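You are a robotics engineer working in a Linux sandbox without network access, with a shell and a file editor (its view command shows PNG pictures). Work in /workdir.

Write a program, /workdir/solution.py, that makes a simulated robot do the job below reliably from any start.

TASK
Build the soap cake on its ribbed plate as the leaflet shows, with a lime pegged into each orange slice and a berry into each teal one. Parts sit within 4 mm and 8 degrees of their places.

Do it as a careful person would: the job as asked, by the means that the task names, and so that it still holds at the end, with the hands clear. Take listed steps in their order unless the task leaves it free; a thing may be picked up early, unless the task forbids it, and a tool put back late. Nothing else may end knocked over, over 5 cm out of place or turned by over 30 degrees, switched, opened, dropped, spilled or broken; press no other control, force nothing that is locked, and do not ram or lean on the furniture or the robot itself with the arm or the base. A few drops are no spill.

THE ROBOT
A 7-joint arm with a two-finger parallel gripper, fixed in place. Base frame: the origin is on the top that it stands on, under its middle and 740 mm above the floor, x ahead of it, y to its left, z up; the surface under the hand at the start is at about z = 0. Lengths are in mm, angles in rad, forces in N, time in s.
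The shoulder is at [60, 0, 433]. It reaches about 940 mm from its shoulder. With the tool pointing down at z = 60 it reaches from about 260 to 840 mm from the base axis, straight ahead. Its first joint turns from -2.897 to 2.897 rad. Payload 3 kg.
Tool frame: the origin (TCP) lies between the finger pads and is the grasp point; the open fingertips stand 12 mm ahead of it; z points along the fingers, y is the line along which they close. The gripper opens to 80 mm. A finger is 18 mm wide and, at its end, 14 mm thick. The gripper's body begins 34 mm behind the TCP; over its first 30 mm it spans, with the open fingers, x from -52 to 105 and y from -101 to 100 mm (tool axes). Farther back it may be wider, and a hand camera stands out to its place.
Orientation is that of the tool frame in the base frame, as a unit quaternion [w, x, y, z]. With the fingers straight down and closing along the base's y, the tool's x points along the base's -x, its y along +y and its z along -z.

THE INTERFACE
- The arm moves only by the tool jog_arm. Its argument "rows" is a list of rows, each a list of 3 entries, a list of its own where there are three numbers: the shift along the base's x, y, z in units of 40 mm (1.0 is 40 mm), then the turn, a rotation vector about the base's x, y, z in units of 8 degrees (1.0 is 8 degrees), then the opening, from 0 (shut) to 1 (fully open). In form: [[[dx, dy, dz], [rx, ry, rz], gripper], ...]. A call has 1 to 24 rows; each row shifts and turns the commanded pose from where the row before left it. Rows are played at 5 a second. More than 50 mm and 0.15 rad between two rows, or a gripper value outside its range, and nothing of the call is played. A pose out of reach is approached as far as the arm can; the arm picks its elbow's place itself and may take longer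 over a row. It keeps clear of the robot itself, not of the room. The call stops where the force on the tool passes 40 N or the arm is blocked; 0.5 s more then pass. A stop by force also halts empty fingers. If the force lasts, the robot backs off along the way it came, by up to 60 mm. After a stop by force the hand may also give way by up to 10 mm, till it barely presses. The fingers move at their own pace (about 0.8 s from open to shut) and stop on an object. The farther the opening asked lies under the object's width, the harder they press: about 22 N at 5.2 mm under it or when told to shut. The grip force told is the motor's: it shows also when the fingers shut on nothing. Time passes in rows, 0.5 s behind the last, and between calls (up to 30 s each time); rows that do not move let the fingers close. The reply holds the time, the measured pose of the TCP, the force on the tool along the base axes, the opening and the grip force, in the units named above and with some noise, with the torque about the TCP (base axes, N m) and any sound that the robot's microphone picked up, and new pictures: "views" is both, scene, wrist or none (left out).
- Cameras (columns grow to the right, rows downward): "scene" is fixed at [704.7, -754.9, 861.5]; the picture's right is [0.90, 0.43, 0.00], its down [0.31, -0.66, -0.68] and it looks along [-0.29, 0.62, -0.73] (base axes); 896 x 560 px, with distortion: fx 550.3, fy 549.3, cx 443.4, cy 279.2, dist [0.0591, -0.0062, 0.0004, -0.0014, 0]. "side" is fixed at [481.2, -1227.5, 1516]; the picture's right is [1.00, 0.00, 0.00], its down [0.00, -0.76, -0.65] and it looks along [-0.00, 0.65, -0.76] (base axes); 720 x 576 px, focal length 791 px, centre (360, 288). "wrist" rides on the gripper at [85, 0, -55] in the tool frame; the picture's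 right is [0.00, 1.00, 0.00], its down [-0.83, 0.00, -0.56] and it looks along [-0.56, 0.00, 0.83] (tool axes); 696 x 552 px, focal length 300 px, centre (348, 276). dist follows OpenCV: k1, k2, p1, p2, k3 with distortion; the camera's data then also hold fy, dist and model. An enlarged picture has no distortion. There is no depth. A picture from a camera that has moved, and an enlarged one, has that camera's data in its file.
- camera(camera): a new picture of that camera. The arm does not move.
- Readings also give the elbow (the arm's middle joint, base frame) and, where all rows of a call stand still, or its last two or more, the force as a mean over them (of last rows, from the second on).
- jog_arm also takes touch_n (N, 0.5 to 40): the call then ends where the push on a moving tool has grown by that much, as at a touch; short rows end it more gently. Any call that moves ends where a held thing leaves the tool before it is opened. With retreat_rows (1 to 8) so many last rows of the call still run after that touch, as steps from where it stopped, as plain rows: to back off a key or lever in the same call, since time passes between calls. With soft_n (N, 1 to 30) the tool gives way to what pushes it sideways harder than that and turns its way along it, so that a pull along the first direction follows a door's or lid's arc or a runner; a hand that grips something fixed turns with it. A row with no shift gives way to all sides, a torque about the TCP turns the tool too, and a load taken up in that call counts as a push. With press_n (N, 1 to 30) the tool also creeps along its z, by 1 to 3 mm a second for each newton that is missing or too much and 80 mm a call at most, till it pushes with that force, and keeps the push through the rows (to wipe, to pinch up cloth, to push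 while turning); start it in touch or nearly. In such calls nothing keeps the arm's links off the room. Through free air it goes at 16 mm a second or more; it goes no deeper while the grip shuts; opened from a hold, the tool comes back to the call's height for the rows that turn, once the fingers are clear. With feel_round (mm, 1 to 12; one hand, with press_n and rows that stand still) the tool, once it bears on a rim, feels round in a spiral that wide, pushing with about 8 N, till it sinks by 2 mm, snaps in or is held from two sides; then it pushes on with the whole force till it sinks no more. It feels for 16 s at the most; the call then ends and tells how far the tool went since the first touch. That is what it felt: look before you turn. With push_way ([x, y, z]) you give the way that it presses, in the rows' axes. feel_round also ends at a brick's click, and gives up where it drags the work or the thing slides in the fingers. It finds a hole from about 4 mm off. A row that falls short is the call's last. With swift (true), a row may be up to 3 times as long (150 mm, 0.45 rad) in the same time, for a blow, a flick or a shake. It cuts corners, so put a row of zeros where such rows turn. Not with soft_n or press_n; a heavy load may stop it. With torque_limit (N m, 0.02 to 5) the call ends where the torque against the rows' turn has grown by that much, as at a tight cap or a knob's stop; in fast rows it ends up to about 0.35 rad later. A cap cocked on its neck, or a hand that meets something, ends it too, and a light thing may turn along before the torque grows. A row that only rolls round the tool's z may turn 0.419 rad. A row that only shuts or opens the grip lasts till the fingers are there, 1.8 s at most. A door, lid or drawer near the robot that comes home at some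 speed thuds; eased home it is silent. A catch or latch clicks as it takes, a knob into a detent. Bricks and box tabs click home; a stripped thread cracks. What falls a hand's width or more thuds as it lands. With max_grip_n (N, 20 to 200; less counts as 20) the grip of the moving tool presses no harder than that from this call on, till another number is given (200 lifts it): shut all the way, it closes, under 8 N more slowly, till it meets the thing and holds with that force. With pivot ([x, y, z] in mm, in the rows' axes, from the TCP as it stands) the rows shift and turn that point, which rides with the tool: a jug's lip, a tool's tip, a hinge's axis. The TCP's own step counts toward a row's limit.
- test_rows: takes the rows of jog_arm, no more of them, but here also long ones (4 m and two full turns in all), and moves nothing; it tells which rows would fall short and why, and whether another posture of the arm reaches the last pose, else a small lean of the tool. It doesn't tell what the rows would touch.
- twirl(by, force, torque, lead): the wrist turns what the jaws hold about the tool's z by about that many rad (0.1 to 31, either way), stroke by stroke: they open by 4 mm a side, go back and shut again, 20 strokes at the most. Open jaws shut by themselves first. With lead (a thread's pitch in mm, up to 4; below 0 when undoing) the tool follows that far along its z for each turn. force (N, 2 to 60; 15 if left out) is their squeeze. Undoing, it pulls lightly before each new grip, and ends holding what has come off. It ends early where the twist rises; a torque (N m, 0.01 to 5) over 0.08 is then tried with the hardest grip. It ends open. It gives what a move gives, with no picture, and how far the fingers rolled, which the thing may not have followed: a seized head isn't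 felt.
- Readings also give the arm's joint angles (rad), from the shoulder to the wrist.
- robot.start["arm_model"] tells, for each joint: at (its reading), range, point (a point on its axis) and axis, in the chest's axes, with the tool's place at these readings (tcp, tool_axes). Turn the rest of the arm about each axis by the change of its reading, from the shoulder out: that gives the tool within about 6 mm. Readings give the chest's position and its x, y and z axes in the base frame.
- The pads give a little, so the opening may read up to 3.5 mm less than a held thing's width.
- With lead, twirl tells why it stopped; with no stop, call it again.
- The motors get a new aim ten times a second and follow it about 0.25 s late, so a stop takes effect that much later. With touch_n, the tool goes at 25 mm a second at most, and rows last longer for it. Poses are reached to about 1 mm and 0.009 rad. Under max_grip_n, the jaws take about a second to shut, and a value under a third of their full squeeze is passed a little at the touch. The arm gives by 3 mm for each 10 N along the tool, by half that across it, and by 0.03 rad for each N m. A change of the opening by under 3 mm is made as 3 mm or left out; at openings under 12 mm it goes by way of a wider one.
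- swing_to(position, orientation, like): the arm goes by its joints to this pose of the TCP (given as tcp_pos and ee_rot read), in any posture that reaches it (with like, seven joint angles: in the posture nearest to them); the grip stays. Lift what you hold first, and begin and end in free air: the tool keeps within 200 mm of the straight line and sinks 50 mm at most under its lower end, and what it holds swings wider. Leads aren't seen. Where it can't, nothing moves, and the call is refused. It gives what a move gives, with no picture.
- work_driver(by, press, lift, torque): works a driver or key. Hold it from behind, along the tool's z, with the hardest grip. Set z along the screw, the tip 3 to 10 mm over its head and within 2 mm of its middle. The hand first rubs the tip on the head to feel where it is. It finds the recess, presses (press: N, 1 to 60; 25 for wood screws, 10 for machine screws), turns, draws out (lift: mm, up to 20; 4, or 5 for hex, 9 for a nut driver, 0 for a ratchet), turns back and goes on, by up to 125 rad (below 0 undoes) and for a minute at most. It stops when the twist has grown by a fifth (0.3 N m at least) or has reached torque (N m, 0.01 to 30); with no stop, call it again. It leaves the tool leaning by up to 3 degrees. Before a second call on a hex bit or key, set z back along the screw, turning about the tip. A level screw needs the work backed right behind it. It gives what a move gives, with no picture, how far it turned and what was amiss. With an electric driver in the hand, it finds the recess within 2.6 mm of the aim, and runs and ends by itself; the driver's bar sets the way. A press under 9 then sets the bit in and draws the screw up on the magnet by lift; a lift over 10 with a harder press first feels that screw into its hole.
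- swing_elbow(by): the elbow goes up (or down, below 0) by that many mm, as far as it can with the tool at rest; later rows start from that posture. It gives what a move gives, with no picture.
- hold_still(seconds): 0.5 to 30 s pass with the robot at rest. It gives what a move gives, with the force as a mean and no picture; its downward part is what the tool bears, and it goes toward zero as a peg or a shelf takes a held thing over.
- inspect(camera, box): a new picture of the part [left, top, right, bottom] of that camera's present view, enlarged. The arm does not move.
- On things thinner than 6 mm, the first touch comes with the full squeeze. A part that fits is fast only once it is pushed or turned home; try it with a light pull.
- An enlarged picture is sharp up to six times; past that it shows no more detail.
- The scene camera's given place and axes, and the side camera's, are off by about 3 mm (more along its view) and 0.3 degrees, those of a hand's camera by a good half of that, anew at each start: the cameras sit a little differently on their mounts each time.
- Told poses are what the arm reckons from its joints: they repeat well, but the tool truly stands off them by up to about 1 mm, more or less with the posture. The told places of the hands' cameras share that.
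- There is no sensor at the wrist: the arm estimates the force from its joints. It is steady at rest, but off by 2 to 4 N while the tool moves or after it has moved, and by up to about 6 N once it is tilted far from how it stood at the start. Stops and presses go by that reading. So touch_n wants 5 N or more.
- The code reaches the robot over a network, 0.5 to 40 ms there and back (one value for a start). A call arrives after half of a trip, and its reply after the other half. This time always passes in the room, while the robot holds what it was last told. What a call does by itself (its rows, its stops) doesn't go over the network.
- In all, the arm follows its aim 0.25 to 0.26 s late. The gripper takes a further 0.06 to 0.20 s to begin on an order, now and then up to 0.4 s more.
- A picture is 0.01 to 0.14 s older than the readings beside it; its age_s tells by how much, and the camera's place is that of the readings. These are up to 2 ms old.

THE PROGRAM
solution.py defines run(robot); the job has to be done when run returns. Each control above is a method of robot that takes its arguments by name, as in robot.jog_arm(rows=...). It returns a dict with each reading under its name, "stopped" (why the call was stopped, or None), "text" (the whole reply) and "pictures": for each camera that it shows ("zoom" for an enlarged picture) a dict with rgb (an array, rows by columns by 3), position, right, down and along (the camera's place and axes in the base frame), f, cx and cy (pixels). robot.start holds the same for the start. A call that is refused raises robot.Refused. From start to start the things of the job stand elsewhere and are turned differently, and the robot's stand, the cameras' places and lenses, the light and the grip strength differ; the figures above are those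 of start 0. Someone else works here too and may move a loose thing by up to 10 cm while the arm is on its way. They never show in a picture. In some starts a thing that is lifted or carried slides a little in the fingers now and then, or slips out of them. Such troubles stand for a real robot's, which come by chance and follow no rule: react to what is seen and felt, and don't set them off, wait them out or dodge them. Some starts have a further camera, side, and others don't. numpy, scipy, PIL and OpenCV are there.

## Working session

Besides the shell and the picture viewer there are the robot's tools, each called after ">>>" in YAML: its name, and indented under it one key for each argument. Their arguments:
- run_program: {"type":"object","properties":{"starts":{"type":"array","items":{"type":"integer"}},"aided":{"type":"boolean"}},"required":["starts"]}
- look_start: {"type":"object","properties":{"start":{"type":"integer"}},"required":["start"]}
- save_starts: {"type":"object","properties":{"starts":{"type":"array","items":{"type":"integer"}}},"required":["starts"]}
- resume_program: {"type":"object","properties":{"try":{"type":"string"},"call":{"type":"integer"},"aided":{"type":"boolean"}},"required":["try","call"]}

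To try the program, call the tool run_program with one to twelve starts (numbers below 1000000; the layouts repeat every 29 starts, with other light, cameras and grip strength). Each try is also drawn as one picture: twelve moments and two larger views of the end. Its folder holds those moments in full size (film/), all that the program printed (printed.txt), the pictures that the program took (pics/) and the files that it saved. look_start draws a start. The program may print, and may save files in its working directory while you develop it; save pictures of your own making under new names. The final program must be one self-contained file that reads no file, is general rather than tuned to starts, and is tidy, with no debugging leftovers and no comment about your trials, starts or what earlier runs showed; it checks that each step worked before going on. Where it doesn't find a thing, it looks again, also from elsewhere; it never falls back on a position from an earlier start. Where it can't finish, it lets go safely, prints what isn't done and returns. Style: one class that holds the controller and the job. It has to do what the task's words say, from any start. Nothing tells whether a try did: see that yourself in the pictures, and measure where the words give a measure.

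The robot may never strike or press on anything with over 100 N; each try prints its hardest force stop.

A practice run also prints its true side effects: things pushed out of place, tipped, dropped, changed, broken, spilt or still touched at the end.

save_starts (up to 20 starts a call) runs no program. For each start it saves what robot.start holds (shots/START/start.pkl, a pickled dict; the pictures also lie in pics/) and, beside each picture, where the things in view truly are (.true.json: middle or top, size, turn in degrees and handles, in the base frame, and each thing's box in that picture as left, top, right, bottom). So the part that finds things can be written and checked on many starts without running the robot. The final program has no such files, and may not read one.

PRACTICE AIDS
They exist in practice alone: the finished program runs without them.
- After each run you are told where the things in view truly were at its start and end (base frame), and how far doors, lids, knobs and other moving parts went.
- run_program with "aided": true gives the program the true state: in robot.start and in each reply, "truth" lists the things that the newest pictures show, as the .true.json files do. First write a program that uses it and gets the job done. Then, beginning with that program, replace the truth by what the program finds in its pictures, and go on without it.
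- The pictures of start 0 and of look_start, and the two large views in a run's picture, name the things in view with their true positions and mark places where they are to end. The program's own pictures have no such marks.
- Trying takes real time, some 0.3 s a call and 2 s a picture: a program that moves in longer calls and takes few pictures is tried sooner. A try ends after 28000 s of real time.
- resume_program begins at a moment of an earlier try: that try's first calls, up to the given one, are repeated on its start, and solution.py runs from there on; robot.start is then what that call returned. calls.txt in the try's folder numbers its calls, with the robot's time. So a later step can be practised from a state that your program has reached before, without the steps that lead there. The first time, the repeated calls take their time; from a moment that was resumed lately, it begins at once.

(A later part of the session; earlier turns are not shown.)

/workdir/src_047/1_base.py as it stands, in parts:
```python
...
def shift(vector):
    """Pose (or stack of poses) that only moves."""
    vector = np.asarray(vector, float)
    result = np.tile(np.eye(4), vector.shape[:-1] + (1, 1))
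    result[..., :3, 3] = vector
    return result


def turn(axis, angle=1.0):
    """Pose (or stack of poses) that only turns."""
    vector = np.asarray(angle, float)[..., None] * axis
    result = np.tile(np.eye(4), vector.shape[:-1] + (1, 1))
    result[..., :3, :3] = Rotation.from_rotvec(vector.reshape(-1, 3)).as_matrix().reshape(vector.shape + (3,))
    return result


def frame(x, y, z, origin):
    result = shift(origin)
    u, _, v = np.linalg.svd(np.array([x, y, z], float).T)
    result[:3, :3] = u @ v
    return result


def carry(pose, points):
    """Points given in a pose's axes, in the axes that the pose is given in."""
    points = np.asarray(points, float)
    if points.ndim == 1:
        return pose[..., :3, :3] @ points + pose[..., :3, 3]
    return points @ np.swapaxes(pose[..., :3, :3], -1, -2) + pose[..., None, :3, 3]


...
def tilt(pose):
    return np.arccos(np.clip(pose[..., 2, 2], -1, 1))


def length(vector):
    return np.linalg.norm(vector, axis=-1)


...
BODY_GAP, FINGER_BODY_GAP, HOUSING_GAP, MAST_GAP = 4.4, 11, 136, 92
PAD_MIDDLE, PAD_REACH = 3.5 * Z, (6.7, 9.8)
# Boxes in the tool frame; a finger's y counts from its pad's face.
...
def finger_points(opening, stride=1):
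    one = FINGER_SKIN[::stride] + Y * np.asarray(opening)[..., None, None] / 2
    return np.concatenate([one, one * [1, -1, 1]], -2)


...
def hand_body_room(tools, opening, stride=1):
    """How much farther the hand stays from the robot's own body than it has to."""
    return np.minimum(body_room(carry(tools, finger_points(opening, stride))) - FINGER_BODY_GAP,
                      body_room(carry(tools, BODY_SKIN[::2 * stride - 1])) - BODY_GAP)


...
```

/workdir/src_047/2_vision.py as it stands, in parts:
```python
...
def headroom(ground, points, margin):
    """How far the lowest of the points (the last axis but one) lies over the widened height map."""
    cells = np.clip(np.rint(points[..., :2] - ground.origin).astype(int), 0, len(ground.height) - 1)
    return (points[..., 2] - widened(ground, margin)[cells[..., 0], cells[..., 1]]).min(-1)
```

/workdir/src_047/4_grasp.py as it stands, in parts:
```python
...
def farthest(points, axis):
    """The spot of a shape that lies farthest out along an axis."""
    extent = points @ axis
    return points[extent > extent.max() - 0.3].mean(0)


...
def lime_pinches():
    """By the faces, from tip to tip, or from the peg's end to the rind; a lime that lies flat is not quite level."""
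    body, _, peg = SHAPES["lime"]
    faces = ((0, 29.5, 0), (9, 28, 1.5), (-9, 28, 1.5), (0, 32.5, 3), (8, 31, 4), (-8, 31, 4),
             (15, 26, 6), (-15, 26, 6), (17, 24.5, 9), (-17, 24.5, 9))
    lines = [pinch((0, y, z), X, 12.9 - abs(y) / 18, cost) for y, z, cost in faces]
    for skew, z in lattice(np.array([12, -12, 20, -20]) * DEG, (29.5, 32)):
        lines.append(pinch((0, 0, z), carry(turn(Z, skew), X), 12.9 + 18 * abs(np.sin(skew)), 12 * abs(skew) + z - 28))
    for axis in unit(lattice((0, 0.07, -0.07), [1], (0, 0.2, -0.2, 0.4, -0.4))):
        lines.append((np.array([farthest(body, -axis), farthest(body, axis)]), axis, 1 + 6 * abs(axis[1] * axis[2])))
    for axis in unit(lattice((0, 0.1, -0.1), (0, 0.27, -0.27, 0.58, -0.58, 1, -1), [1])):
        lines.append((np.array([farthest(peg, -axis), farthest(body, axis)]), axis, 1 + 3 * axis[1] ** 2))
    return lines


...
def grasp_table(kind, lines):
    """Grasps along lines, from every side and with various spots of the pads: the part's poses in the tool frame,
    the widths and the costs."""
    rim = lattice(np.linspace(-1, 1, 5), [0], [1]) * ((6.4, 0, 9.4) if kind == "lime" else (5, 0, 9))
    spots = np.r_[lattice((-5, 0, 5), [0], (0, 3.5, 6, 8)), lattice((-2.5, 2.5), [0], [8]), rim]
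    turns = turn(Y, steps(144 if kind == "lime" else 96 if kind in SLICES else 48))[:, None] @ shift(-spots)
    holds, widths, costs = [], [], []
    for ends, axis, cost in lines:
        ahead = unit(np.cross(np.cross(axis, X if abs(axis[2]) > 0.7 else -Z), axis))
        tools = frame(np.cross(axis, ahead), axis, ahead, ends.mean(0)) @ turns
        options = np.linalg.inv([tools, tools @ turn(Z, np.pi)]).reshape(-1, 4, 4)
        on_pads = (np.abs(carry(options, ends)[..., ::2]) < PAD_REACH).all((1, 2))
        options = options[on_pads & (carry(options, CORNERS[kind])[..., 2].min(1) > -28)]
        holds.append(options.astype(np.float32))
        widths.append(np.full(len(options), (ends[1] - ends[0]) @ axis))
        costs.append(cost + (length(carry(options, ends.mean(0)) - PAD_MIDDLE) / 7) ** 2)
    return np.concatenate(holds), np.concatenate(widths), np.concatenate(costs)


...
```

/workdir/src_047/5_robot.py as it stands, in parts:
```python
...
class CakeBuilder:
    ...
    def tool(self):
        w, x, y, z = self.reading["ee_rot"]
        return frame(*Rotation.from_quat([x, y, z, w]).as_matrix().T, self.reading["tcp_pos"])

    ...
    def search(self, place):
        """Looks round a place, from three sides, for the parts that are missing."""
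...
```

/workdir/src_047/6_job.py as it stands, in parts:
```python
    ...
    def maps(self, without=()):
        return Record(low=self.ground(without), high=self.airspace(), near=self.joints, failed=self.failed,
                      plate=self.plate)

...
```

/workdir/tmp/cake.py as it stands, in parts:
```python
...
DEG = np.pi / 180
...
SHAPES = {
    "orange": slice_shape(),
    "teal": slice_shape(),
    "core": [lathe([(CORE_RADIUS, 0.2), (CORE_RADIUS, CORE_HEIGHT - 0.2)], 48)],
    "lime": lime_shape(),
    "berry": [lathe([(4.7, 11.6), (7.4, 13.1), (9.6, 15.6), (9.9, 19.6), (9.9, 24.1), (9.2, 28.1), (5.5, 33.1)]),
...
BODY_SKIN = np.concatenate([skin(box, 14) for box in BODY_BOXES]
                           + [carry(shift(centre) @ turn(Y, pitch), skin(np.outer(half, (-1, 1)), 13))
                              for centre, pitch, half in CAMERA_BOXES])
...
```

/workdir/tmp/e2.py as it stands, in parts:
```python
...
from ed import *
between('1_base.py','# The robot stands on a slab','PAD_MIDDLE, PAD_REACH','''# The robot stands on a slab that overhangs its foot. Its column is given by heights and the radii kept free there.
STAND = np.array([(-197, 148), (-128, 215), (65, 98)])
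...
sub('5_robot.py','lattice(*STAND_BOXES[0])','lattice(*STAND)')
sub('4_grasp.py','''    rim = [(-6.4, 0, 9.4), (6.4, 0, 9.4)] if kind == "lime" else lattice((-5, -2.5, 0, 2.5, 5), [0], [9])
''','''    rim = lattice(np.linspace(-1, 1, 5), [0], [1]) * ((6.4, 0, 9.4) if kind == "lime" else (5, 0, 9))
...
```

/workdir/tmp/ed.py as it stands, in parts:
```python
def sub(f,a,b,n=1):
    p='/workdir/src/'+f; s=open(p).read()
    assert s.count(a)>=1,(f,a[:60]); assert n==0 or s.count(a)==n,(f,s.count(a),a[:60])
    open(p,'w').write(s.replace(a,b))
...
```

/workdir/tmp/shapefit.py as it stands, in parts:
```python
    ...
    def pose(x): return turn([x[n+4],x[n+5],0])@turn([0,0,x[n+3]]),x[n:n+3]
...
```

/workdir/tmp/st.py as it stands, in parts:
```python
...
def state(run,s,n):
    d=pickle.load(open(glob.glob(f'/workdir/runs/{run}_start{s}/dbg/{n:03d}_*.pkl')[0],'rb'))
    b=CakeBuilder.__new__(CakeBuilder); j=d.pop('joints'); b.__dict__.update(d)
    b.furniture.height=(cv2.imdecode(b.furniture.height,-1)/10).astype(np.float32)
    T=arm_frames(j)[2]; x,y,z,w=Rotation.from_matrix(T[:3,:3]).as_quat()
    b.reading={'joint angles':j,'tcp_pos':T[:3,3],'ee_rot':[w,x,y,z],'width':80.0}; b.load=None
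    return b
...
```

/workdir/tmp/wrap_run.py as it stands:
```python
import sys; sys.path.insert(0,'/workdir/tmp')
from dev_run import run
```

```bash
cd /workdir/tmp; cat > q4.py <<'EOF'
from st import *
import re
body=SHAPES['lime'][0]
tipsl=np.array([farthest(body,-Y),farthest(body,Y)])
def states():
    for run,s in (('041',147),('041',176),('044',205),('047',234)):
        for l in open(f'/workdir/runs/{run}_start{s}/log.txt'):
            m=re.search(r'PICK lime \[\s*16[01].*#(\d+)',l)
            if m: yield run,s,int(m[1]); break
rng=np.random.default_rng(0)
for run,s,n in states():
    b=state(run,s,n)
    part=[p for p in b.parts if p.kind=='lime' and p.pose[0,3]<170][0]
    m=b.maps([part])
    nn=part.pose[:3,0]*np.sign(part.pose[0,0]); y=np.cross(Z,nn)
    F=frame(np.cross(y,-Z),y,-Z,carry(part.pose,Z*12.6))
    N=12000
    lean=rng.uniform(36,56,N)*DEG; yaw=rng.uniform(-.08,.08,N); sl=rng.uniform(-.15,.15,N); sx=rng.uniform(-6,6.5,N); sz=rng.uniform(3,9.5,N)
    T=F@turn(Z,yaw)@turn(X,sl)@turn(Y,lean)@shift(-np.c_[sx,0*sx,sz])
    tips=carry(np.linalg.inv(T)@part.pose,tipsl)
    q=np.minimum(9-np.abs(tips[...,0]),12-tips[...,2]).min(1)
    br=np.concatenate([hand_body_room(t,54) for t in np.split(T,12)])
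    ok=br>=0; T,q,tips,lean,yaw,sl=T[ok],q[ok],tips[ok],lean[ok],yaw[ok],sl[ok]
    fr=headroom(m.low,carry(T,finger_points(54)),1)
    for mb in (6,3,1):
        hb=np.concatenate([headroom(m.low,carry(t,BODY_SKIN),mb) for t in np.array_split(T,10)])
        for name,ex in (('any',True),('flat',np.abs(sl)<.02)):
            g=np.flatnonzero((fr>1)&(hb>1.2)&ex)
            if len(g):
                i=g[q[g].argmax()]; print(run,s,mb,name,len(g),f'q {q[i]:.1f} lean {lean[i]/DEG:.0f} yaw {yaw[i]:.2f} sl {sl[i]:.2f}',tips[i][:,::2].ravel())
            else: print(run,s,mb,name,'none')
EOF
python q4.py
```

```text
041 147 6 any 7 q 4.1 lean 42 yaw -0.06 sl -0.09 [ 2.92  6.91 -1.76  7.93]
041 147 6 flat none
041 147 3 any 8 q 4.1 lean 42 yaw -0.06 sl -0.09 [ 2.92  6.91 -1.76  7.93]
041 147 3 flat none
041 147 1 any 19 q 4.4 lean 52 yaw 0.08 sl -0.10 [-3.01  1.48 -4.55  7.16]
041 147 1 flat none
041 176 6 any 7 q 3.7 lean 43 yaw -0.08 sl -0.05 [ 0.82  8.35 -3.28  7.46]
041 176 6 flat 1 q 2.9 lean 39 yaw -0.01 sl -0.00 [6.12 8.33 5.83 8.3 ]
041 176 3 any 9 q 3.7 lean 43 yaw -0.08 sl -0.05 [ 0.82  8.35 -3.28  7.46]
041 176 3 flat 1 q 2.9 lean 39 yaw -0.01 sl -0.00 [6.12 8.33 5.83 8.3 ]
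041 176 1 any 25 q 4.7 lean 53 yaw 0.08 sl -0.08 [-2.82  2.33 -3.5   7.3 ]
041 176 1 flat 2 q 3.6 lean 41 yaw -0.05 sl -0.01 [4.61 8.36 2.67 6.99]
044 205 6 any 17 q 4.0 lean 43 yaw -0.07 sl -0.07 [ 3.75  8.04 -0.87  8.04]
044 205 6 flat 1 q 3.1 lean 41 yaw -0.07 sl 0.00 [5.66 8.87 3.18 6.57]
044 205 3 any 20 q 4.0 lean 43 yaw -0.07 sl -0.07 [ 3.75  8.04 -0.87  8.04]
044 205 3 flat 1 q 3.1 lean 41 yaw -0.07 sl 0.00 [5.66 8.87 3.18 6.57]
044 205 1 any 26 q 4.0 lean 43 yaw -0.07 sl -0.07 [ 3.75  8.04 -0.87  8.04]
044 205 1 flat 1 q 3.1 lean 41 yaw -0.07 sl 0.00 [5.66 8.87 3.18 6.57]
047 234 6 any 7 q 4.0 lean 43 yaw -0.07 sl -0.08 [-3.36  8.03  1.59  7.36]
047 234 6 flat none
047 234 3 any 10 q 4.0 lean 43 yaw -0.07 sl -0.08 [-3.36  8.03  1.59  7.36]
047 234 3 flat none
047 234 1 any 25 q 4.9 lean 50 yaw 0.07 sl -0.09 [-3.66  7.12 -2.52  2.07]
047 234 1 flat none
```

```bash
cd /workdir; python - <<'EOF'
import sys; sys.path.insert(0,'tmp')
from ed import *
sub('4_grasp.py',"[1], (0, 0.2, -0.2, 0.4, -0.4))):","[1], (0, 0.09, -0.09, 0.2, -0.2, 0.4, -0.4))):")
sub('4_grasp.py',"""        costs.append(cost + (length(carry(options, ends.mean(0)) - PAD_MIDDLE) / 7) ** 2)
""","""        offsets = (carry(options, ends) - PAD_MIDDLE)[..., ::2]
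        costs.append(cost + (length(offsets.mean(1)) / 7) ** 2 + 4 * np.maximum(length(offsets).max(1) - PAD_CORNER, 0))
""")
sub('1_base.py',"PAD_MIDDLE, PAD_REACH = 3.5 * Z, (6.7, 9.8)","PAD_MIDDLE, PAD_REACH, PAD_CORNER = 3.5 * Z, (6.7, 9.8), 7.5")
EOF
sh tmp/build.sh; cd tmp; cat > q3.py <<'EOF'
from st import *
import re,time
body=SHAPES['lime'][0]
tipsl=np.array([farthest(body,-Y),farthest(body,Y)])
def states():
    for run,s in (('041',147),('041',176),('041',2),('044',205),('047',234)):
        for l in open(f'/workdir/runs/{run}_start{s}/log.txt'):
            m=re.search(r'PICK lime \[\s*16[01].*#(\d+)',l)
            if m: yield run,s,int(m[1]); break
for run,s,n in states():
    b=state(run,s,n)
    part=[p for p in b.parts if p.kind=='lime' and p.pose[0,3]<170][0]
    for f in (b.plan_set_aside,b.plan_onto_cake):
        t=time.time(); p=f(part,b.maps([part]))
        if p: print(run,s,f.__name__,f'{p.cost:.1f}',p.opening.round(),'lean',(180-np.degrees(tilt(p.tool))).round(),'sl',p.tool[2,1].round(2),carry(p.hold,tipsl)[:,::2].ravel(),f'{time.time()-t:.0f}s')
        else: print(run,s,f.__name__,None)
EOF
python q3.py
```

```text
041 147 plan_set_aside 5.2 72.0 lean 43.0 sl 0.09 [ 3.06  8.42 -2.06  9.27] 2s
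041 147 plan_onto_cake None
041 176 plan_set_aside 5.4 60.0 lean 43.0 sl 0.09 [ 3.06  8.42 -2.06  9.27] 2s
041 176 plan_onto_cake None
041 2 plan_set_aside 5.4 60.0 lean 43.0 sl 0.09 [ 3.06  8.42 -2.06  9.27] 2s
041 2 plan_onto_cake None
044 205 plan_set_aside 5.5 60.0 lean 43.0 sl 0.09 [ 3.06  8.42 -2.06  9.27] 2s
044 205 plan_onto_cake 10.5 56.0 lean 45.0 sl 0.09 [-0.1   8.56 -5.25  9.18] 3s
047 234 plan_set_aside 5.5 60.0 lean 43.0 sl 0.09 [-2.06  9.27  3.06  8.42] 2s
047 234 plan_onto_cake 11.2 54.0 lean 45.0 sl 0.09 [-5.25  9.18 -0.1   8.56] 3s
```

```bash
cd /workdir/tmp; cat dev_near.py
```

```text
"""probe: survey, then only set aside the toppings near the stand"""
import sys; sys.path.insert(0,'/workdir/tmp')
import dev_run
def near(b,cake): return [p for p in b.parts if p.kind=='lime' and cake.middle(p.kind,p.pose)[0]<200 and -110<cake.middle(p.kind,p.pose)[1]<100]
def prepare(b,cake,log):
    def attempts(due):
        for p in near(b,cake):
            yield b.plan_set_aside,p
            yield from ((b.plan_set_aside,o) for o in b.in_the_way(p))
            yield b.plan_swivel,p
    b.attempts=attempts; b.cake=cake
    orig=cake.CakeBuilder.next_pick
    def next_pick(s):
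        for planner,part in attempts([]):
            plan=planner(part,s.maps([part]))
            if plan: return part,plan
        due=near(s,cake); s.failed,s.parts=[],cake.besides(s.parts,due); s.study([cake.Record(kind='lime',place=cake.middle('lime',p.pose),views=[]) for p in due]); raise RuntimeError('no grasp')
    cake.CakeBuilder.next_pick=next_pick
def run(robot):
    dev_run.run(robot,prepare=prepare,limit=1200,until=lambda s:s.slots and s.searches+(not s.missing('lime')) and not s.load and not near(s,s.cake))
```

```bash
cd /workdir; sed -i 's/plan_swivel/plan_rescue/' tmp/dev_near.py; cat > solution.py <<'EOF'
import sys; sys.path.insert(0,'/workdir/tmp')
from dev_near import run
EOF
```

```text
(no output)
```

>>> run_program:
  starts: [2,31,60,89,118,147,176,205,234]

```text
start 2: the program ran to its end; ended at 318 s after 269 calls; force stops 0; side effects: none; picture: runs/049_start2/film.png
truly, at the start (base frame, mm): lemongrass soap slice middle [356.0, 219.0, 20.0], turned 63.0 degrees; pegged soap lime middle [160.0, -79.0, 25.0], turned 150.0 degrees; mint soap slice middle [776.0, 401.0, 24.0], turned -76.0 degrees; soap berry middle [209.0, -104.0, 26.0], turned -165.0 degrees; lemongrass soap slice middle [801.0, 114.0, 29.0], turned -132.0 degrees; pegged soap lime middle [224.0, -189.0, 25.0], turned 26.0 degrees; mint soap slice middle [578.0, 402.0, 24.0], turned 36.0 degrees; soap berry middle [503.0, -60.0, 26.0], turned 41.0 degrees; lemongrass soap slice middle [884.0, 211.0, 29.0], turned 28.0 degrees; pegged soap lime middle [445.0, -151.0, 16.0], turned -52.0 degrees; mint soap slice middle [641.0, 114.0, 29.0], turned 57.0 degrees; soap berry middle [395.0, -223.0, 26.0], turned 14.0 degrees; lemongrass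 soap slice middle [603.0, 182.0, 29.0], turned 135.0 degrees; pegged soap lime middle [465.0, -133.0, 25.0], turned 35.0 degrees; mint soap slice middle [691.0, 212.0, 29.0], turned -80.0 degrees; soap berry middle [554.0, 1.0, 26.0], turned 103.0 degrees
truly, at the end (base frame, mm): lemongrass soap slice middle [356.0, 219.0, 20.0], turned 63.0 degrees; pegged soap lime middle [325.0, -310.0, 25.0], turned 105.0 degrees; mint soap slice middle [776.0, 401.0, 24.0], turned -76.0 degrees; soap berry middle [560.0, 271.0, 26.0], turned -122.0 degrees; lemongrass soap slice middle [801.0, 114.0, 29.0], turned -132.0 degrees; pegged soap lime middle [224.0, -189.0, 25.0], turned 26.0 degrees; mint soap slice middle [578.0, 402.0, 24.0], turned 36.0 degrees; soap berry middle [503.0, -60.0, 26.0], turned 41.0 degrees; lemongrass soap slice middle [884.0, 211.0, 29.0], turned 28.0 degrees; pegged soap lime middle [445.0, -151.0, 16.0], turned -52.0 degrees; mint soap slice middle [641.0, 114.0, 29.0], turned 57.0 degrees; soap berry middle [395.0, -223.0, 26.0], turned 14.0 degrees; lemongrass soap slice middle [603.0, 182.0, 29.0], turned 135.0 degrees; pegged soap lime middle [465.0, -133.0, 25.0], turned 35.0 degrees; mint soap slice middle [691.0, 212.0, 29.0], turned -80.0 degrees; soap berry middle [554.0, 1.0, 26.0], turned 103.0 degrees
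368MB 294s 2 setbacks; CUT

start 31: the program ran to its end; ended at 322 s after 269 calls; force stops 0; side effects: none; picture: runs/049_start31/film.png
truly, at the start (base frame, mm): lemongrass soap slice middle [356.0, 219.0, 20.0], turned 63.0 degrees; pegged soap lime middle [161.0, -78.0, 25.0], turned 150.0 degrees; mint soap slice middle [776.0, 401.0, 24.0], turned -76.0 degrees; soap berry middle [209.0, -104.0, 26.0], turned -165.0 degrees; lemongrass soap slice middle [801.0, 114.0, 29.0], turned -132.0 degrees; pegged soap lime middle [224.0, -189.0, 25.0], turned 26.0 degrees; mint soap slice middle [578.0, 402.0, 24.0], turned 36.0 degrees; soap berry middle [503.0, -60.0, 26.0], turned 41.0 degrees; lemongrass soap slice middle [884.0, 212.0, 29.0], turned 28.0 degrees; pegged soap lime middle [445.0, -151.0, 16.0], turned -52.0 degrees; mint soap slice middle [641.0, 114.0, 29.0], turned 57.0 degrees; soap berry middle [395.0, -223.0, 26.0], turned 14.0 degrees; lemongrass soap slice middle [603.0, 182.0, 29.0], turned 135.0 degrees; pegged soap lime middle [465.0, -133.0, 25.0], turned 35.0 degrees; mint soap slice middle [691.0, 212.0, 29.0], turned -80.0 degrees; soap berry middle [554.0, 1.0, 26.0], turned 103.0 degrees
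truly, at the end (base frame, mm): lemongrass soap slice middle [356.0, 219.0, 20.0], turned 63.0 degrees; pegged soap lime middle [326.0, -309.0, 25.0], turned 105.0 degrees; mint soap slice middle [776.0, 401.0, 24.0], turned -75.0 degrees; soap berry middle [560.0, 276.0, 26.0], turned -169.0 degrees; lemongrass soap slice middle [801.0, 114.0, 29.0], turned -132.0 degrees; pegged soap lime middle [224.0, -189.0, 25.0], turned 26.0 degrees; mint soap slice middle [578.0, 402.0, 24.0], turned 36.0 degrees; soap berry middle [503.0, -60.0, 26.0], turned 41.0 degrees; lemongrass soap slice middle [884.0, 212.0, 29.0], turned 28.0 degrees; pegged soap lime middle [445.0, -151.0, 16.0], turned -52.0 degrees; mint soap slice middle [641.0, 114.0, 29.0], turned 57.0 degrees; soap berry middle [395.0, -223.0, 26.0], turned 14.0 degrees; lemongrass soap slice middle [603.0, 182.0, 29.0], turned 135.0 degrees; pegged soap lime middle [465.0, -133.0, 25.0], turned 35.0 degrees; mint soap slice middle [691.0, 212.0, 29.0], turned -80.0 degrees; soap berry middle [554.0, 1.0, 26.0], turned 103.0 degrees
385MB 300s 2 setbacks; CUT

start 60: the program ran to its end; ended at 313 s after 248 calls; force stops 0; side effects: none; picture: runs/049_start60/film.png
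truly, at the start (base frame, mm): lemongrass soap slice middle [356.0, 219.0, 20.0], turned 63.0 degrees; pegged soap lime middle [160.0, -79.0, 25.0], turned 150.0 degrees; mint soap slice middle [776.0, 401.0, 24.0], turned -76.0 degrees; soap berry middle [209.0, -104.0, 26.0], turned -165.0 degrees; lemongrass soap slice middle [801.0, 114.0, 29.0], turned -132.0 degrees; pegged soap lime middle [224.0, -189.0, 25.0], turned 26.0 degrees; mint soap slice middle [578.0, 402.0, 24.0], turned 36.0 degrees; soap berry middle [503.0, -60.0, 26.0], turned 41.0 degrees; lemongrass soap slice middle [884.0, 211.0, 29.0], turned 28.0 degrees; pegged soap lime middle [445.0, -151.0, 16.0], turned -52.0 degrees; mint soap slice middle [641.0, 114.0, 29.0], turned 57.0 degrees; soap berry middle [395.0, -223.0, 26.0], turned 14.0 degrees; lemongrass soap slice middle [603.0, 182.0, 29.0], turned 135.0 degrees; pegged soap lime middle [465.0, -133.0, 25.0], turned 35.0 degrees; mint soap slice middle [691.0, 212.0, 29.0], turned -80.0 degrees; soap berry middle [554.0, 1.0, 26.0], turned 103.0 degrees
truly, at the end (base frame, mm): lemongrass soap slice middle [356.0, 219.0, 20.0], turned 63.0 degrees; pegged soap lime middle [326.0, -308.0, 25.0], turned 106.0 degrees; mint soap slice middle [776.0, 401.0, 24.0], turned -76.0 degrees; soap berry middle [555.0, 272.0, 26.0], turned -166.0 degrees; lemongrass soap slice middle [801.0, 114.0, 29.0], turned -132.0 degrees; pegged soap lime middle [224.0, -189.0, 25.0], turned 26.0 degrees; mint soap slice middle [578.0, 402.0, 24.0], turned 36.0 degrees; soap berry middle [503.0, -60.0, 26.0], turned 41.0 degrees; lemongrass soap slice middle [884.0, 211.0, 29.0], turned 28.0 degrees; pegged soap lime middle [445.0, -151.0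, 16.0], turned -52.0 degrees; mint soap slice middle [641.0, 114.0, 29.0], turned 57.0 degrees; soap berry middle [395.0, -223.0, 26.0], turned 14.0 degrees; lemongrass soap slice middle [603.0, 182.0, 29.0], turned 135.0 degrees; pegged soap lime middle [465.0, -133.0, 25.0], turned 35.0 degrees; mint soap slice middle [691.0, 212.0, 29.0], turned -80.0 degrees; soap berry middle [554.0, 1.0, 26.0], turned 103.0 degrees
374MB 286s 2 setbacks; CUT

start 89: the program ran to its end; ended at 296 s after 248 calls; force stops 0; side effects: none; picture: runs/049_start89/film.png
truly, at the start (base frame, mm): lemongrass soap slice middle [356.0, 219.0, 20.0], turned 63.0 degrees; pegged soap lime middle [160.0, -79.0, 25.0], turned 150.0 degrees; mint soap slice middle [776.0, 401.0, 24.0], turned -76.0 degrees; soap berry middle [209.0, -104.0, 26.0], turned -165.0 degrees; lemongrass soap slice middle [801.0, 114.0, 29.0], turned -132.0 degrees; pegged soap lime middle [224.0, -189.0, 25.0], turned 26.0 degrees; mint soap slice middle [578.0, 402.0, 24.0], turned 36.0 degrees; soap berry middle [503.0, -60.0, 26.0], turned 41.0 degrees; lemongrass soap slice middle [884.0, 211.0, 29.0], turned 28.0 degrees; pegged soap lime middle [445.0, -151.0, 16.0], turned -52.0 degrees; mint soap slice middle [641.0, 114.0, 29.0], turned 57.0 degrees; soap berry middle [395.0, -223.0, 26.0], turned 14.0 degrees; lemongrass soap slice middle [603.0, 182.0, 29.0], turned 135.0 degrees; pegged soap lime middle [465.0, -133.0, 25.0], turned 35.0 degrees; mint soap slice middle [691.0, 212.0, 29.0], turned -80.0 degrees; soap berry middle [554.0, 1.0, 26.0], turned 103.0 degrees
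truly, at the end (base frame, mm): lemongrass soap slice middle [356.0, 219.0, 20.0], turned 63.0 degrees; pegged soap lime middle [325.0, -309.0, 25.0], turned 106.0 degrees; mint soap slice middle [776.0, 401.0, 24.0], turned -76.0 degrees; soap berry middle [560.0, 275.0, 26.0], turned -168.0 degrees; lemongrass soap slice middle [801.0, 114.0, 29.0], turned -132.0 degrees; pegged soap lime middle [224.0, -189.0, 25.0], turned 26.0 degrees; mint soap slice middle [578.0, 402.0, 24.0], turned 36.0 degrees; soap berry middle [503.0, -60.0, 26.0], turned 41.0 degrees; lemongrass soap slice middle [884.0, 211.0, 29.0], turned 28.0 degrees; pegged soap lime middle [445.0, -151.0, 16.0], turned -52.0 degrees; mint soap slice middle [641.0, 114.0, 29.0], turned 57.0 degrees; soap berry middle [395.0, -223.0, 26.0], turned 14.0 degrees; lemongrass soap slice middle [603.0, 182.0, 29.0], turned 135.0 degrees; pegged soap lime middle [465.0, -133.0, 25.0], turned 35.0 degrees; mint soap slice middle [691.0, 212.0, 29.0], turned -80.0 degrees; soap berry middle [554.0, 1.0, 26.0], turned 103.0 degrees
380MB 270s 2 setbacks; CUT

start 118: the program ran to its end; ended at 368 s after 301 calls; force stops 0; side effects: none; picture: runs/049_start118/film.png
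truly, at the start (base frame, mm): lemongrass soap slice middle [356.0, 219.0, 20.0], turned 63.0 degrees; pegged soap lime middle [160.0, -79.0, 25.0], turned 150.0 degrees; mint soap slice middle [776.0, 401.0, 24.0], turned -76.0 degrees; soap berry middle [209.0, -104.0, 26.0], turned -165.0 degrees; lemongrass soap slice middle [801.0, 114.0, 29.0], turned -132.0 degrees; pegged soap lime middle [224.0, -189.0, 25.0], turned 26.0 degrees; mint soap slice middle [578.0, 402.0, 24.0], turned 36.0 degrees; soap berry middle [503.0, -60.0, 26.0], turned 41.0 degrees; lemongrass soap slice middle [884.0, 211.0, 29.0], turned 28.0 degrees; pegged soap lime middle [445.0, -151.0, 16.0], turned -52.0 degrees; mint soap slice middle [641.0, 114.0, 29.0], turned 57.0 degrees; soap berry middle [395.0, -223.0, 26.0], turned 14.0 degrees; lemongrass soap slice middle [603.0, 182.0, 29.0], turned 135.0 degrees; pegged soap lime middle [465.0, -133.0, 25.0], turned 35.0 degrees; mint soap slice middle [691.0, 212.0, 29.0], turned -80.0 degrees; soap berry middle [554.0, 1.0, 26.0], turned 103.0 degrees
truly, at the end (base frame, mm): lemongrass soap slice middle [356.0, 219.0, 20.0], turned 63.0 degrees; pegged soap lime middle [560.0, 277.0, 16.0], turned -137.0 degrees; mint soap slice middle [776.0, 401.0, 24.0], turned -76.0 degrees; soap berry middle [325.0, -308.0, 26.0], turned 148.0 degrees; lemongrass soap slice middle [801.0, 114.0, 29.0], turned -132.0 degrees; pegged soap lime middle [224.0, -189.0, 25.0], turned 26.0 degrees; mint soap slice middle [578.0, 402.0, 24.0], turned 36.0 degrees; soap berry middle [503.0, -60.0, 26.0], turned 41.0 degrees; lemongrass soap slice middle [884.0, 211.0, 29.0], turned 28.0 degrees; pegged soap lime middle [445.0, -151.0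, 16.0], turned -52.0 degrees; mint soap slice middle [641.0, 114.0, 29.0], turned 57.0 degrees; soap berry middle [395.0, -223.0, 26.0], turned 14.0 degrees; lemongrass soap slice middle [603.0, 182.0, 29.0], turned 135.0 degrees; pegged soap lime middle [465.0, -133.0, 25.0], turned 35.0 degrees; mint soap slice middle [691.0, 212.0, 29.0], turned -80.0 degrees; soap berry middle [554.0, 1.0, 26.0], turned 103.0 degrees
375MB 313s 3 setbacks; CUT

start 147: the program ran to its end; ended at 328 s after 258 calls; force stops 0; side effects: none; picture: runs/049_start147/film.png
truly, at the start (base frame, mm): lemongrass soap slice middle [356.0, 219.0, 20.0], turned 63.0 degrees; pegged soap lime middle [161.0, -78.0, 25.0], turned 150.0 degrees; mint soap slice middle [776.0, 401.0, 24.0], turned -76.0 degrees; soap berry middle [209.0, -104.0, 26.0], turned -165.0 degrees; lemongrass soap slice middle [801.0, 114.0, 29.0], turned -132.0 degrees; pegged soap lime middle [224.0, -189.0, 25.0], turned 26.0 degrees; mint soap slice middle [578.0, 402.0, 24.0], turned 36.0 degrees; soap berry middle [503.0, -60.0, 26.0], turned 41.0 degrees; lemongrass soap slice middle [884.0, 212.0, 29.0], turned 28.0 degrees; pegged soap lime middle [445.0, -151.0, 16.0], turned -52.0 degrees; mint soap slice middle [641.0, 114.0, 29.0], turned 57.0 degrees; soap berry middle [395.0, -223.0, 26.0], turned 14.0 degrees; lemongrass soap slice middle [603.0, 182.0, 29.0], turned 135.0 degrees; pegged soap lime middle [465.0, -133.0, 25.0], turned 35.0 degrees; mint soap slice middle [691.0, 212.0, 29.0], turned -80.0 degrees; soap berry middle [554.0, 1.0, 26.0], turned 103.0 degrees
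truly, at the end (base frame, mm): lemongrass soap slice middle [356.0, 219.0, 20.0], turned 63.0 degrees; pegged soap lime middle [326.0, -308.0, 25.0], turned 106.0 degrees; mint soap slice middle [776.0, 401.0, 24.0], turned -75.0 degrees; soap berry middle [560.0, 272.0, 26.0], turned -118.0 degrees; lemongrass soap slice middle [801.0, 114.0, 29.0], turned -132.0 degrees; pegged soap lime middle [224.0, -189.0, 25.0], turned 26.0 degrees; mint soap slice middle [578.0, 402.0, 24.0], turned 36.0 degrees; soap berry middle [503.0, -60.0, 26.0], turned 41.0 degrees; lemongrass soap slice middle [884.0, 212.0, 29.0], turned 28.0 degrees; pegged soap lime middle [445.0, -151.0, 16.0], turned -52.0 degrees; mint soap slice middle [641.0, 114.0, 29.0], turned 57.0 degrees; soap berry middle [395.0, -223.0, 26.0], turned 14.0 degrees; lemongrass soap slice middle [603.0, 182.0, 29.0], turned 135.0 degrees; pegged soap lime middle [465.0, -133.0, 25.0], turned 35.0 degrees; mint soap slice middle [691.0, 212.0, 29.0], turned -80.0 degrees; soap berry middle [554.0, 1.0, 26.0], turned 103.0 degrees
376MB 283s 1 setbacks; CUT

start 176: the program ran to its end; ended at 330 s after 274 calls; force stops 0; side effects: none; picture: runs/049_start176/film.png
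truly, at the start (base frame, mm): lemongrass soap slice middle [356.0, 219.0, 20.0], turned 63.0 degrees; pegged soap lime middle [161.0, -78.0, 25.0], turned 150.0 degrees; mint soap slice middle [776.0, 401.0, 24.0], turned -76.0 degrees; soap berry middle [209.0, -104.0, 26.0], turned -165.0 degrees; lemongrass soap slice middle [801.0, 114.0, 29.0], turned -132.0 degrees; pegged soap lime middle [224.0, -189.0, 25.0], turned 26.0 degrees; mint soap slice middle [578.0, 402.0, 24.0], turned 36.0 degrees; soap berry middle [503.0, -60.0, 26.0], turned 41.0 degrees; lemongrass soap slice middle [884.0, 212.0, 29.0], turned 28.0 degrees; pegged soap lime middle [445.0, -151.0, 16.0], turned -52.0 degrees; mint soap slice middle [641.0, 114.0, 29.0], turned 57.0 degrees; soap berry middle [395.0, -223.0, 26.0], turned 14.0 degrees; lemongrass soap slice middle [603.0, 182.0, 29.0], turned 135.0 degrees; pegged soap lime middle [465.0, -133.0, 25.0], turned 35.0 degrees; mint soap slice middle [691.0, 212.0, 29.0], turned -80.0 degrees; soap berry middle [554.0, 1.0, 26.0], turned 103.0 degrees
truly, at the end (base frame, mm): lemongrass soap slice middle [356.0, 219.0, 20.0], turned 63.0 degrees; pegged soap lime middle [326.0, -308.0, 25.0], turned 106.0 degrees; mint soap slice middle [776.0, 401.0, 24.0], turned -75.0 degrees; soap berry middle [561.0, 276.0, 26.0], turned -167.0 degrees; lemongrass soap slice middle [801.0, 114.0, 29.0], turned -132.0 degrees; pegged soap lime middle [224.0, -189.0, 25.0], turned 26.0 degrees; mint soap slice middle [578.0, 402.0, 24.0], turned 36.0 degrees; soap berry middle [503.0, -60.0, 26.0], turned 41.0 degrees; lemongrass soap slice middle [884.0, 212.0, 29.0], turned 28.0 degrees; pegged soap lime middle [445.0, -151.0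, 16.0], turned -52.0 degrees; mint soap slice middle [641.0, 114.0, 29.0], turned 57.0 degrees; soap berry middle [395.0, -223.0, 26.0], turned 14.0 degrees; lemongrass soap slice middle [603.0, 182.0, 29.0], turned 135.0 degrees; pegged soap lime middle [465.0, -133.0, 25.0], turned 35.0 degrees; mint soap slice middle [691.0, 212.0, 29.0], turned -80.0 degrees; soap berry middle [554.0, 1.0, 26.0], turned 103.0 degrees
372MB 303s 2 setbacks; CUT

start 205: the program ran to its end; ended at 316 s after 261 calls; force stops 0; side effects: none; picture: runs/049_start205/film.png
truly, at the start (base frame, mm): lemongrass soap slice middle [356.0, 219.0, 20.0], turned 63.0 degrees; pegged soap lime middle [160.0, -79.0, 25.0], turned 150.0 degrees; mint soap slice middle [776.0, 401.0, 24.0], turned -76.0 degrees; soap berry middle [209.0, -104.0, 26.0], turned -165.0 degrees; lemongrass soap slice middle [801.0, 114.0, 29.0], turned -132.0 degrees; pegged soap lime middle [224.0, -189.0, 25.0], turned 26.0 degrees; mint soap slice middle [578.0, 402.0, 24.0], turned 36.0 degrees; soap berry middle [503.0, -60.0, 26.0], turned 41.0 degrees; lemongrass soap slice middle [884.0, 211.0, 29.0], turned 28.0 degrees; pegged soap lime middle [445.0, -151.0, 16.0], turned -52.0 degrees; mint soap slice middle [641.0, 114.0, 29.0], turned 57.0 degrees; soap berry middle [395.0, -223.0, 26.0], turned 14.0 degrees; lemongrass soap slice middle [603.0, 182.0, 29.0], turned 135.0 degrees; pegged soap lime middle [465.0, -133.0, 25.0], turned 35.0 degrees; mint soap slice middle [691.0, 212.0, 29.0], turned -80.0 degrees; soap berry middle [554.0, 1.0, 26.0], turned 103.0 degrees
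truly, at the end (base frame, mm): lemongrass soap slice middle [356.0, 219.0, 20.0], turned 63.0 degrees; pegged soap lime middle [326.0, -309.0, 25.0], turned 105.0 degrees; mint soap slice middle [776.0, 401.0, 24.0], turned -76.0 degrees; soap berry middle [561.0, 271.0, 26.0], turned -163.0 degrees; lemongrass soap slice middle [801.0, 114.0, 29.0], turned -132.0 degrees; pegged soap lime middle [224.0, -189.0, 25.0], turned 26.0 degrees; mint soap slice middle [578.0, 402.0, 24.0], turned 36.0 degrees; soap berry middle [503.0, -60.0, 26.0], turned 41.0 degrees; lemongrass soap slice middle [884.0, 211.0, 29.0], turned 28.0 degrees; pegged soap lime middle [445.0, -151.0, 16.0], turned -52.0 degrees; mint soap slice middle [641.0, 114.0, 29.0], turned 57.0 degrees; soap berry middle [395.0, -223.0, 26.0], turned 14.0 degrees; lemongrass soap slice middle [603.0, 182.0, 29.0], turned 135.0 degrees; pegged soap lime middle [465.0, -133.0, 25.0], turned 35.0 degrees; mint soap slice middle [691.0, 212.0, 29.0], turned -80.0 degrees; soap berry middle [554.0, 1.0, 26.0], turned 103.0 degrees
374MB 303s 2 setbacks; CUT

start 234: the program ran to its end; ended at 347 s after 276 calls; force stops 0; side effects: none; picture: runs/049_start234/film.png
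truly, at the start (base frame, mm): lemongrass soap slice middle [356.0, 219.0, 20.0], turned 63.0 degrees; pegged soap lime middle [160.0, -79.0, 25.0], turned 150.0 degrees; mint soap slice middle [776.0, 401.0, 24.0], turned -76.0 degrees; soap berry middle [209.0, -104.0, 26.0], turned -165.0 degrees; lemongrass soap slice middle [801.0, 114.0, 29.0], turned -132.0 degrees; pegged soap lime middle [224.0, -189.0, 25.0], turned 26.0 degrees; mint soap slice middle [578.0, 402.0, 24.0], turned 36.0 degrees; soap berry middle [503.0, -60.0, 26.0], turned 41.0 degrees; lemongrass soap slice middle [884.0, 211.0, 29.0], turned 28.0 degrees; pegged soap lime middle [445.0, -151.0, 16.0], turned -52.0 degrees; mint soap slice middle [641.0, 114.0, 29.0], turned 57.0 degrees; soap berry middle [395.0, -223.0, 26.0], turned 14.0 degrees; lemongrass soap slice middle [603.0, 182.0, 29.0], turned 135.0 degrees; pegged soap lime middle [465.0, -133.0, 25.0], turned 35.0 degrees; mint soap slice middle [691.0, 212.0, 29.0], turned -80.0 degrees; soap berry middle [554.0, 1.0, 26.0], turned 103.0 degrees
truly, at the end (base frame, mm): lemongrass soap slice middle [356.0, 219.0, 20.0], turned 63.0 degrees; pegged soap lime middle [325.0, -308.0, 25.0], turned 105.0 degrees; mint soap slice middle [776.0, 401.0, 24.0], turned -76.0 degrees; soap berry middle [561.0, 271.0, 26.0], turned -164.0 degrees; lemongrass soap slice middle [801.0, 114.0, 29.0], turned -132.0 degrees; pegged soap lime middle [224.0, -189.0, 25.0], turned 26.0 degrees; mint soap slice middle [578.0, 402.0, 24.0], turned 36.0 degrees; soap berry middle [503.0, -60.0, 26.0], turned 41.0 degrees; lemongrass soap slice middle [884.0, 211.0, 29.0], turned 28.0 degrees; pegged soap lime middle [445.0, -151.0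, 16.0], turned -52.0 degrees; mint soap slice middle [641.0, 114.0, 29.0], turned 57.0 degrees; soap berry middle [395.0, -223.0, 26.0], turned 14.0 degrees; lemongrass soap slice middle [603.0, 182.0, 29.0], turned 135.0 degrees; pegged soap lime middle [465.0, -133.0, 25.0], turned 35.0 degrees; mint soap slice middle [691.0, 212.0, 29.0], turned -80.0 degrees; soap berry middle [554.0, 1.0, 26.0], turned 103.0 degrees
366MB 311s 2 setbacks; CUT
```

```bash
cd /workdir; cp tmp/wrap_run.py solution.py; for s in 2 31 60 89 118 147 176 205 234; do echo "== $s"; grep -E "PICK|closed|###|test_rows|stopped" runs/049_start$s/log.txt | sed 's/  */ /g' | cut -c1-150 | grep -v complete; done
```

```text
== 2
 179 PICK berry [ 208.6 -104.3 25.8] t0 h6 cost 1.5 w20/46 [ 210. -106. 40.] lean 15 cam 15 sl 0 -> [ 325. -309. 9.] t0 l15 10s #21 call 174
 194 test_rows would fall short: row 1, 2 (row 1: the arm would meet the robot's body; short by 11.0 mm and 0.0 rad; another posture of the arm reache
 194 ### Setback: the arm cannot go straight down here.
 194 PICK berry [ 208.6 -104.3 25.8] t0 h6 cost 1.5 w20/46 [ 211. -105. 40.] lean 15 cam 15 sl 0 -> [560. 271. 9.] t0 l15 16s #23 call 180
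 218 closed 17.9 25.0
 268 PICK lime [160.5 -78.9 25.3] t0 h151 cost 5.7 w46/56 [166. -82. 29.] lean 43 cam 42 sl 5 way [ 79. -38.] -> [ 325. -309. 9.] t0 l43 2s #28 call 2
 288 closed 44.6 25.1
== 31
 182 PICK berry [ 208.4 -104.2 25.4] t0 h4 cost 1.5 w20/46 [ 210. -105. 40.] lean 15 cam 15 sl -0 -> [560. 276. 9.] t0 l15 8s #20 call 170
 194 test_rows would fall short: row 1, 2 (row 1: the arm would meet the robot's body; short by 10.0 mm and 0.0 rad; another posture of the arm reache
 194 ### Setback: the arm cannot go straight down here.
 194 PICK berry [ 209.1 -104.1 25.5] t0 h3 cost 3.7 w20/26 [ 206. -105. 37.] lean 23 cam 23 sl 0 -> [560. 276. 9.] t0 l23 14s #22 call 176
 222 closed 18.1 24.0
 265 PICK lime [160.4 -79.1 25.3] t0 h-30 cost 5.7 w46/56 [166. -82. 29.] lean 43 cam 42 sl 5 way [ 79. -38.] -> [ 325. -309. 9.] t0 l43 3s #27 call 2
 285 closed 45.1 23.9
== 60
 182 PICK berry [ 208.3 -104.5 26.3] t0 h-2 cost 1.3 w20/46 [ 210. -106. 40.] lean 15 cam 15 sl -0 -> [ 326. -309. 9.] t0 l15 16s #20 call 166
 196 test_rows would fall short: row 1, 2 (row 1: the arm would meet the robot's body; short by 11.0 mm and 0.0 rad; another posture of the arm reache
 196 ### Setback: the arm cannot go straight down here.
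 196 PICK berry [ 208.6 -103.9 26.3] t0 h-4 cost 2.7 w20/28 [ 210. -103. 35.] lean 30 cam 30 sl -0 way [37. 23.] -> [556. 271. 9.] t0 l30 7s #22 call 
 222 closed 17.9 22.6
 260 PICK lime [160. -78.9 24.9] t0 h-29 cost 5.4 w46/60 [165. -82. 29.] lean 43 cam 42 sl 5 way [ 79. -37.] -> [ 326. -309. 9.] t0 l43 4s #27 call 21
 281 closed 45.4 20.2
== 89
 152 PICK berry [ 208.5 -104.2 25.7] t0 h1 cost 1.4 w20/46 [ 210. -106. 40.] lean 15 cam 15 sl -0 -> [ 325. -309. 9.] t0 l15 11s #20 call 154
 178 test_rows would fall short: row 1, 2 (row 1: the arm would meet the robot's body; short by 6.0 mm and 0.0 rad; another posture of the arm reaches
 178 ### Setback: the arm cannot go straight down here.
 178 PICK berry [ 209. -104. 25.8] t0 h2 cost 3.8 w20/26 [ 206. -105. 37.] lean 23 cam 23 sl 0 -> [560. 276. 9.] t0 l23 14s #22 call 166
 199 closed 18.1 20.7
 239 PICK lime [160.4 -78.8 25.2] t0 h151 cost 5.7 w46/56 [166. -82. 29.] lean 43 cam 42 sl 5 way [ 79. -37.] -> [ 325. -309. 9.] t0 l43 2s #27 call 2
 259 closed 45.4 23.4
== 118
 167 PICK berry [ 208.7 -103.5 27. ] t0 h1 cost 1.3 w20/46 [ 210. -105. 41.] lean 15 cam 15 sl 0 -> [ 324. -308. 9.] t0 l15 17s #20 call 160
 180 test_rows would fall short: row 1, 2 (row 1: the arm would meet the robot's body; short by 10.0 mm and 0.0 rad; another posture of the arm reache
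 180 ### Setback: the arm cannot go straight down here.
 180 PICK berry [ 209.2 -102.8 27. ] t0 h0 cost 4.1 w20/46 [ 214. -103. 40.] lean 15 cam 15 sl -0 -> [ 324. -308. 9.] t0 l15 11s #22 call 166
 200 closed 17.8 24.2
 241 PICK lime [160.6 -78.1 26.5] t0 h-29 cost 5.2 w46/72 [166. -81. 31.] lean 43 cam 42 sl 5 way [ 78. -37.] -> [559. 277. 9.] t0 l43 2s #27 call 210
 261 stopped jog_arm stopped in row 1: the held thing left the tool; the commanded pose is now the measured one [-5.6, -0.1, 1.2]
 263 closed 13.0 0.9
 302 ### Setback: the fingers missed the lime part.
 302 PICK lime [186.2 -93.2 17.9] t93 h-180 cost 4.3 w31/57 [181. -91. 26.] lean 23 cam 23 sl 1 -> [561. 261. 17.] t93 l23 4s #30 call 258
 327 closed 29.8 24.4
== 147
 202 PICK berry [ 208.6 -103.6 26.1] t0 h4 cost 1.5 w20/46 [ 213. -106. 40.] lean 15 cam 15 sl 0 -> [560. 272. 9.] t0 l15 16s #20 call 178
 229 closed 17.9 20.2
 271 PICK lime [160.6 -78.2 25.6] t0 h-29 cost 5.4 w46/60 [166. -82. 30.] lean 43 cam 42 sl 5 way [ 79. -37.] -> [ 325. -308. 9.] t0 l43 2s #25 call 2
 291 closed 45.2 20.3
== 176
 183 PICK berry [ 208.9 -104.2 25.4] t0 h3 cost 1.4 w20/46 [ 211. -105. 40.] lean 15 cam 15 sl -0 -> [ 326. -308. 9.] t0 l15 13s #20 call 173
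 196 test_rows would fall short: row 1, 2 (row 1: the arm would meet the robot's body; short by 7.0 mm and 0.0 rad; another posture of the arm reaches
 196 ### Setback: the arm cannot go straight down here.
 196 PICK berry [ 209.4 -104.2 25.4] t0 h1 cost 3.8 w20/26 [ 206. -105. 36.] lean 23 cam 23 sl 0 -> [561. 277. 9.] t0 l23 13s #22 call 179
 223 closed 17.8 23.6
 272 PICK lime [160.8 -78.7 24.9] t0 h151 cost 5.4 w46/60 [166. -82. 29.] lean 43 cam 42 sl 5 way [ 79. -38.] -> [ 326. -308. 9.] t0 l43 2s #27 call 2
 294 closed 45.5 24.0
== 205
 185 PICK berry [ 208.9 -104.3 25.6] t0 h6 cost 1.4 w20/46 [ 210. -106. 40.] lean 15 cam 15 sl 0 -> [ 326. -309. 9.] t0 l15 15s #20 call 173
 198 test_rows would fall short: row 1, 2 (row 1: the arm would meet the robot's body; short by 10.0 mm and 0.0 rad; another posture of the arm reache
 198 ### Setback: the arm cannot go straight down here.
 198 PICK berry [ 208.9 -104.2 25.7] t0 h8 cost 3.9 w20/30 [ 206. -106. 37.] lean 22 cam 22 sl 0 way [17. 8.] -> [561. 271. 9.] t0 l22 10s #22 call 17
 219 closed 18.1 22.1
 259 PICK lime [161. -79.1 25.4] t0 h-29 cost 5.4 w46/60 [166. -82. 29.] lean 43 cam 42 sl 5 way [ 79. -37.] -> [ 326. -309. 9.] t0 l43 4s #27 call 22
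 279 closed 45.4 22.4
== 234
 203 PICK berry [ 208.7 -103.9 25.7] t0 h6 cost 1.5 w20/46 [ 209. -104. 40.] lean 15 cam 15 sl 0 -> [ 326. -308. 9.] t0 l15 13s #20 call 180
 217 test_rows would fall short: row 1, 2 (row 1: the arm would meet the robot's body; short by 22.0 mm and 0.0 rad; another posture of the arm reache
 217 ### Setback: the arm cannot go straight down here.
 217 PICK berry [ 208.7 -103.8 25.8] t0 h7 cost 3.6 w20/26 [ 209. -104. 40.] lean 22 cam 22 sl 0 -> [561. 272. 9.] t0 l22 6s #22 call 186
 245 closed 18.0 21.9
 289 PICK lime [160.6 -78.7 25.2] t0 h-30 cost 5.4 w46/60 [166. -82. 29.] lean 43 cam 42 sl 5 way [ 79. -38.] -> [ 326. -308. 9.] t0 l43 2s #27 call 2
 310 closed 45.5 22.6
```

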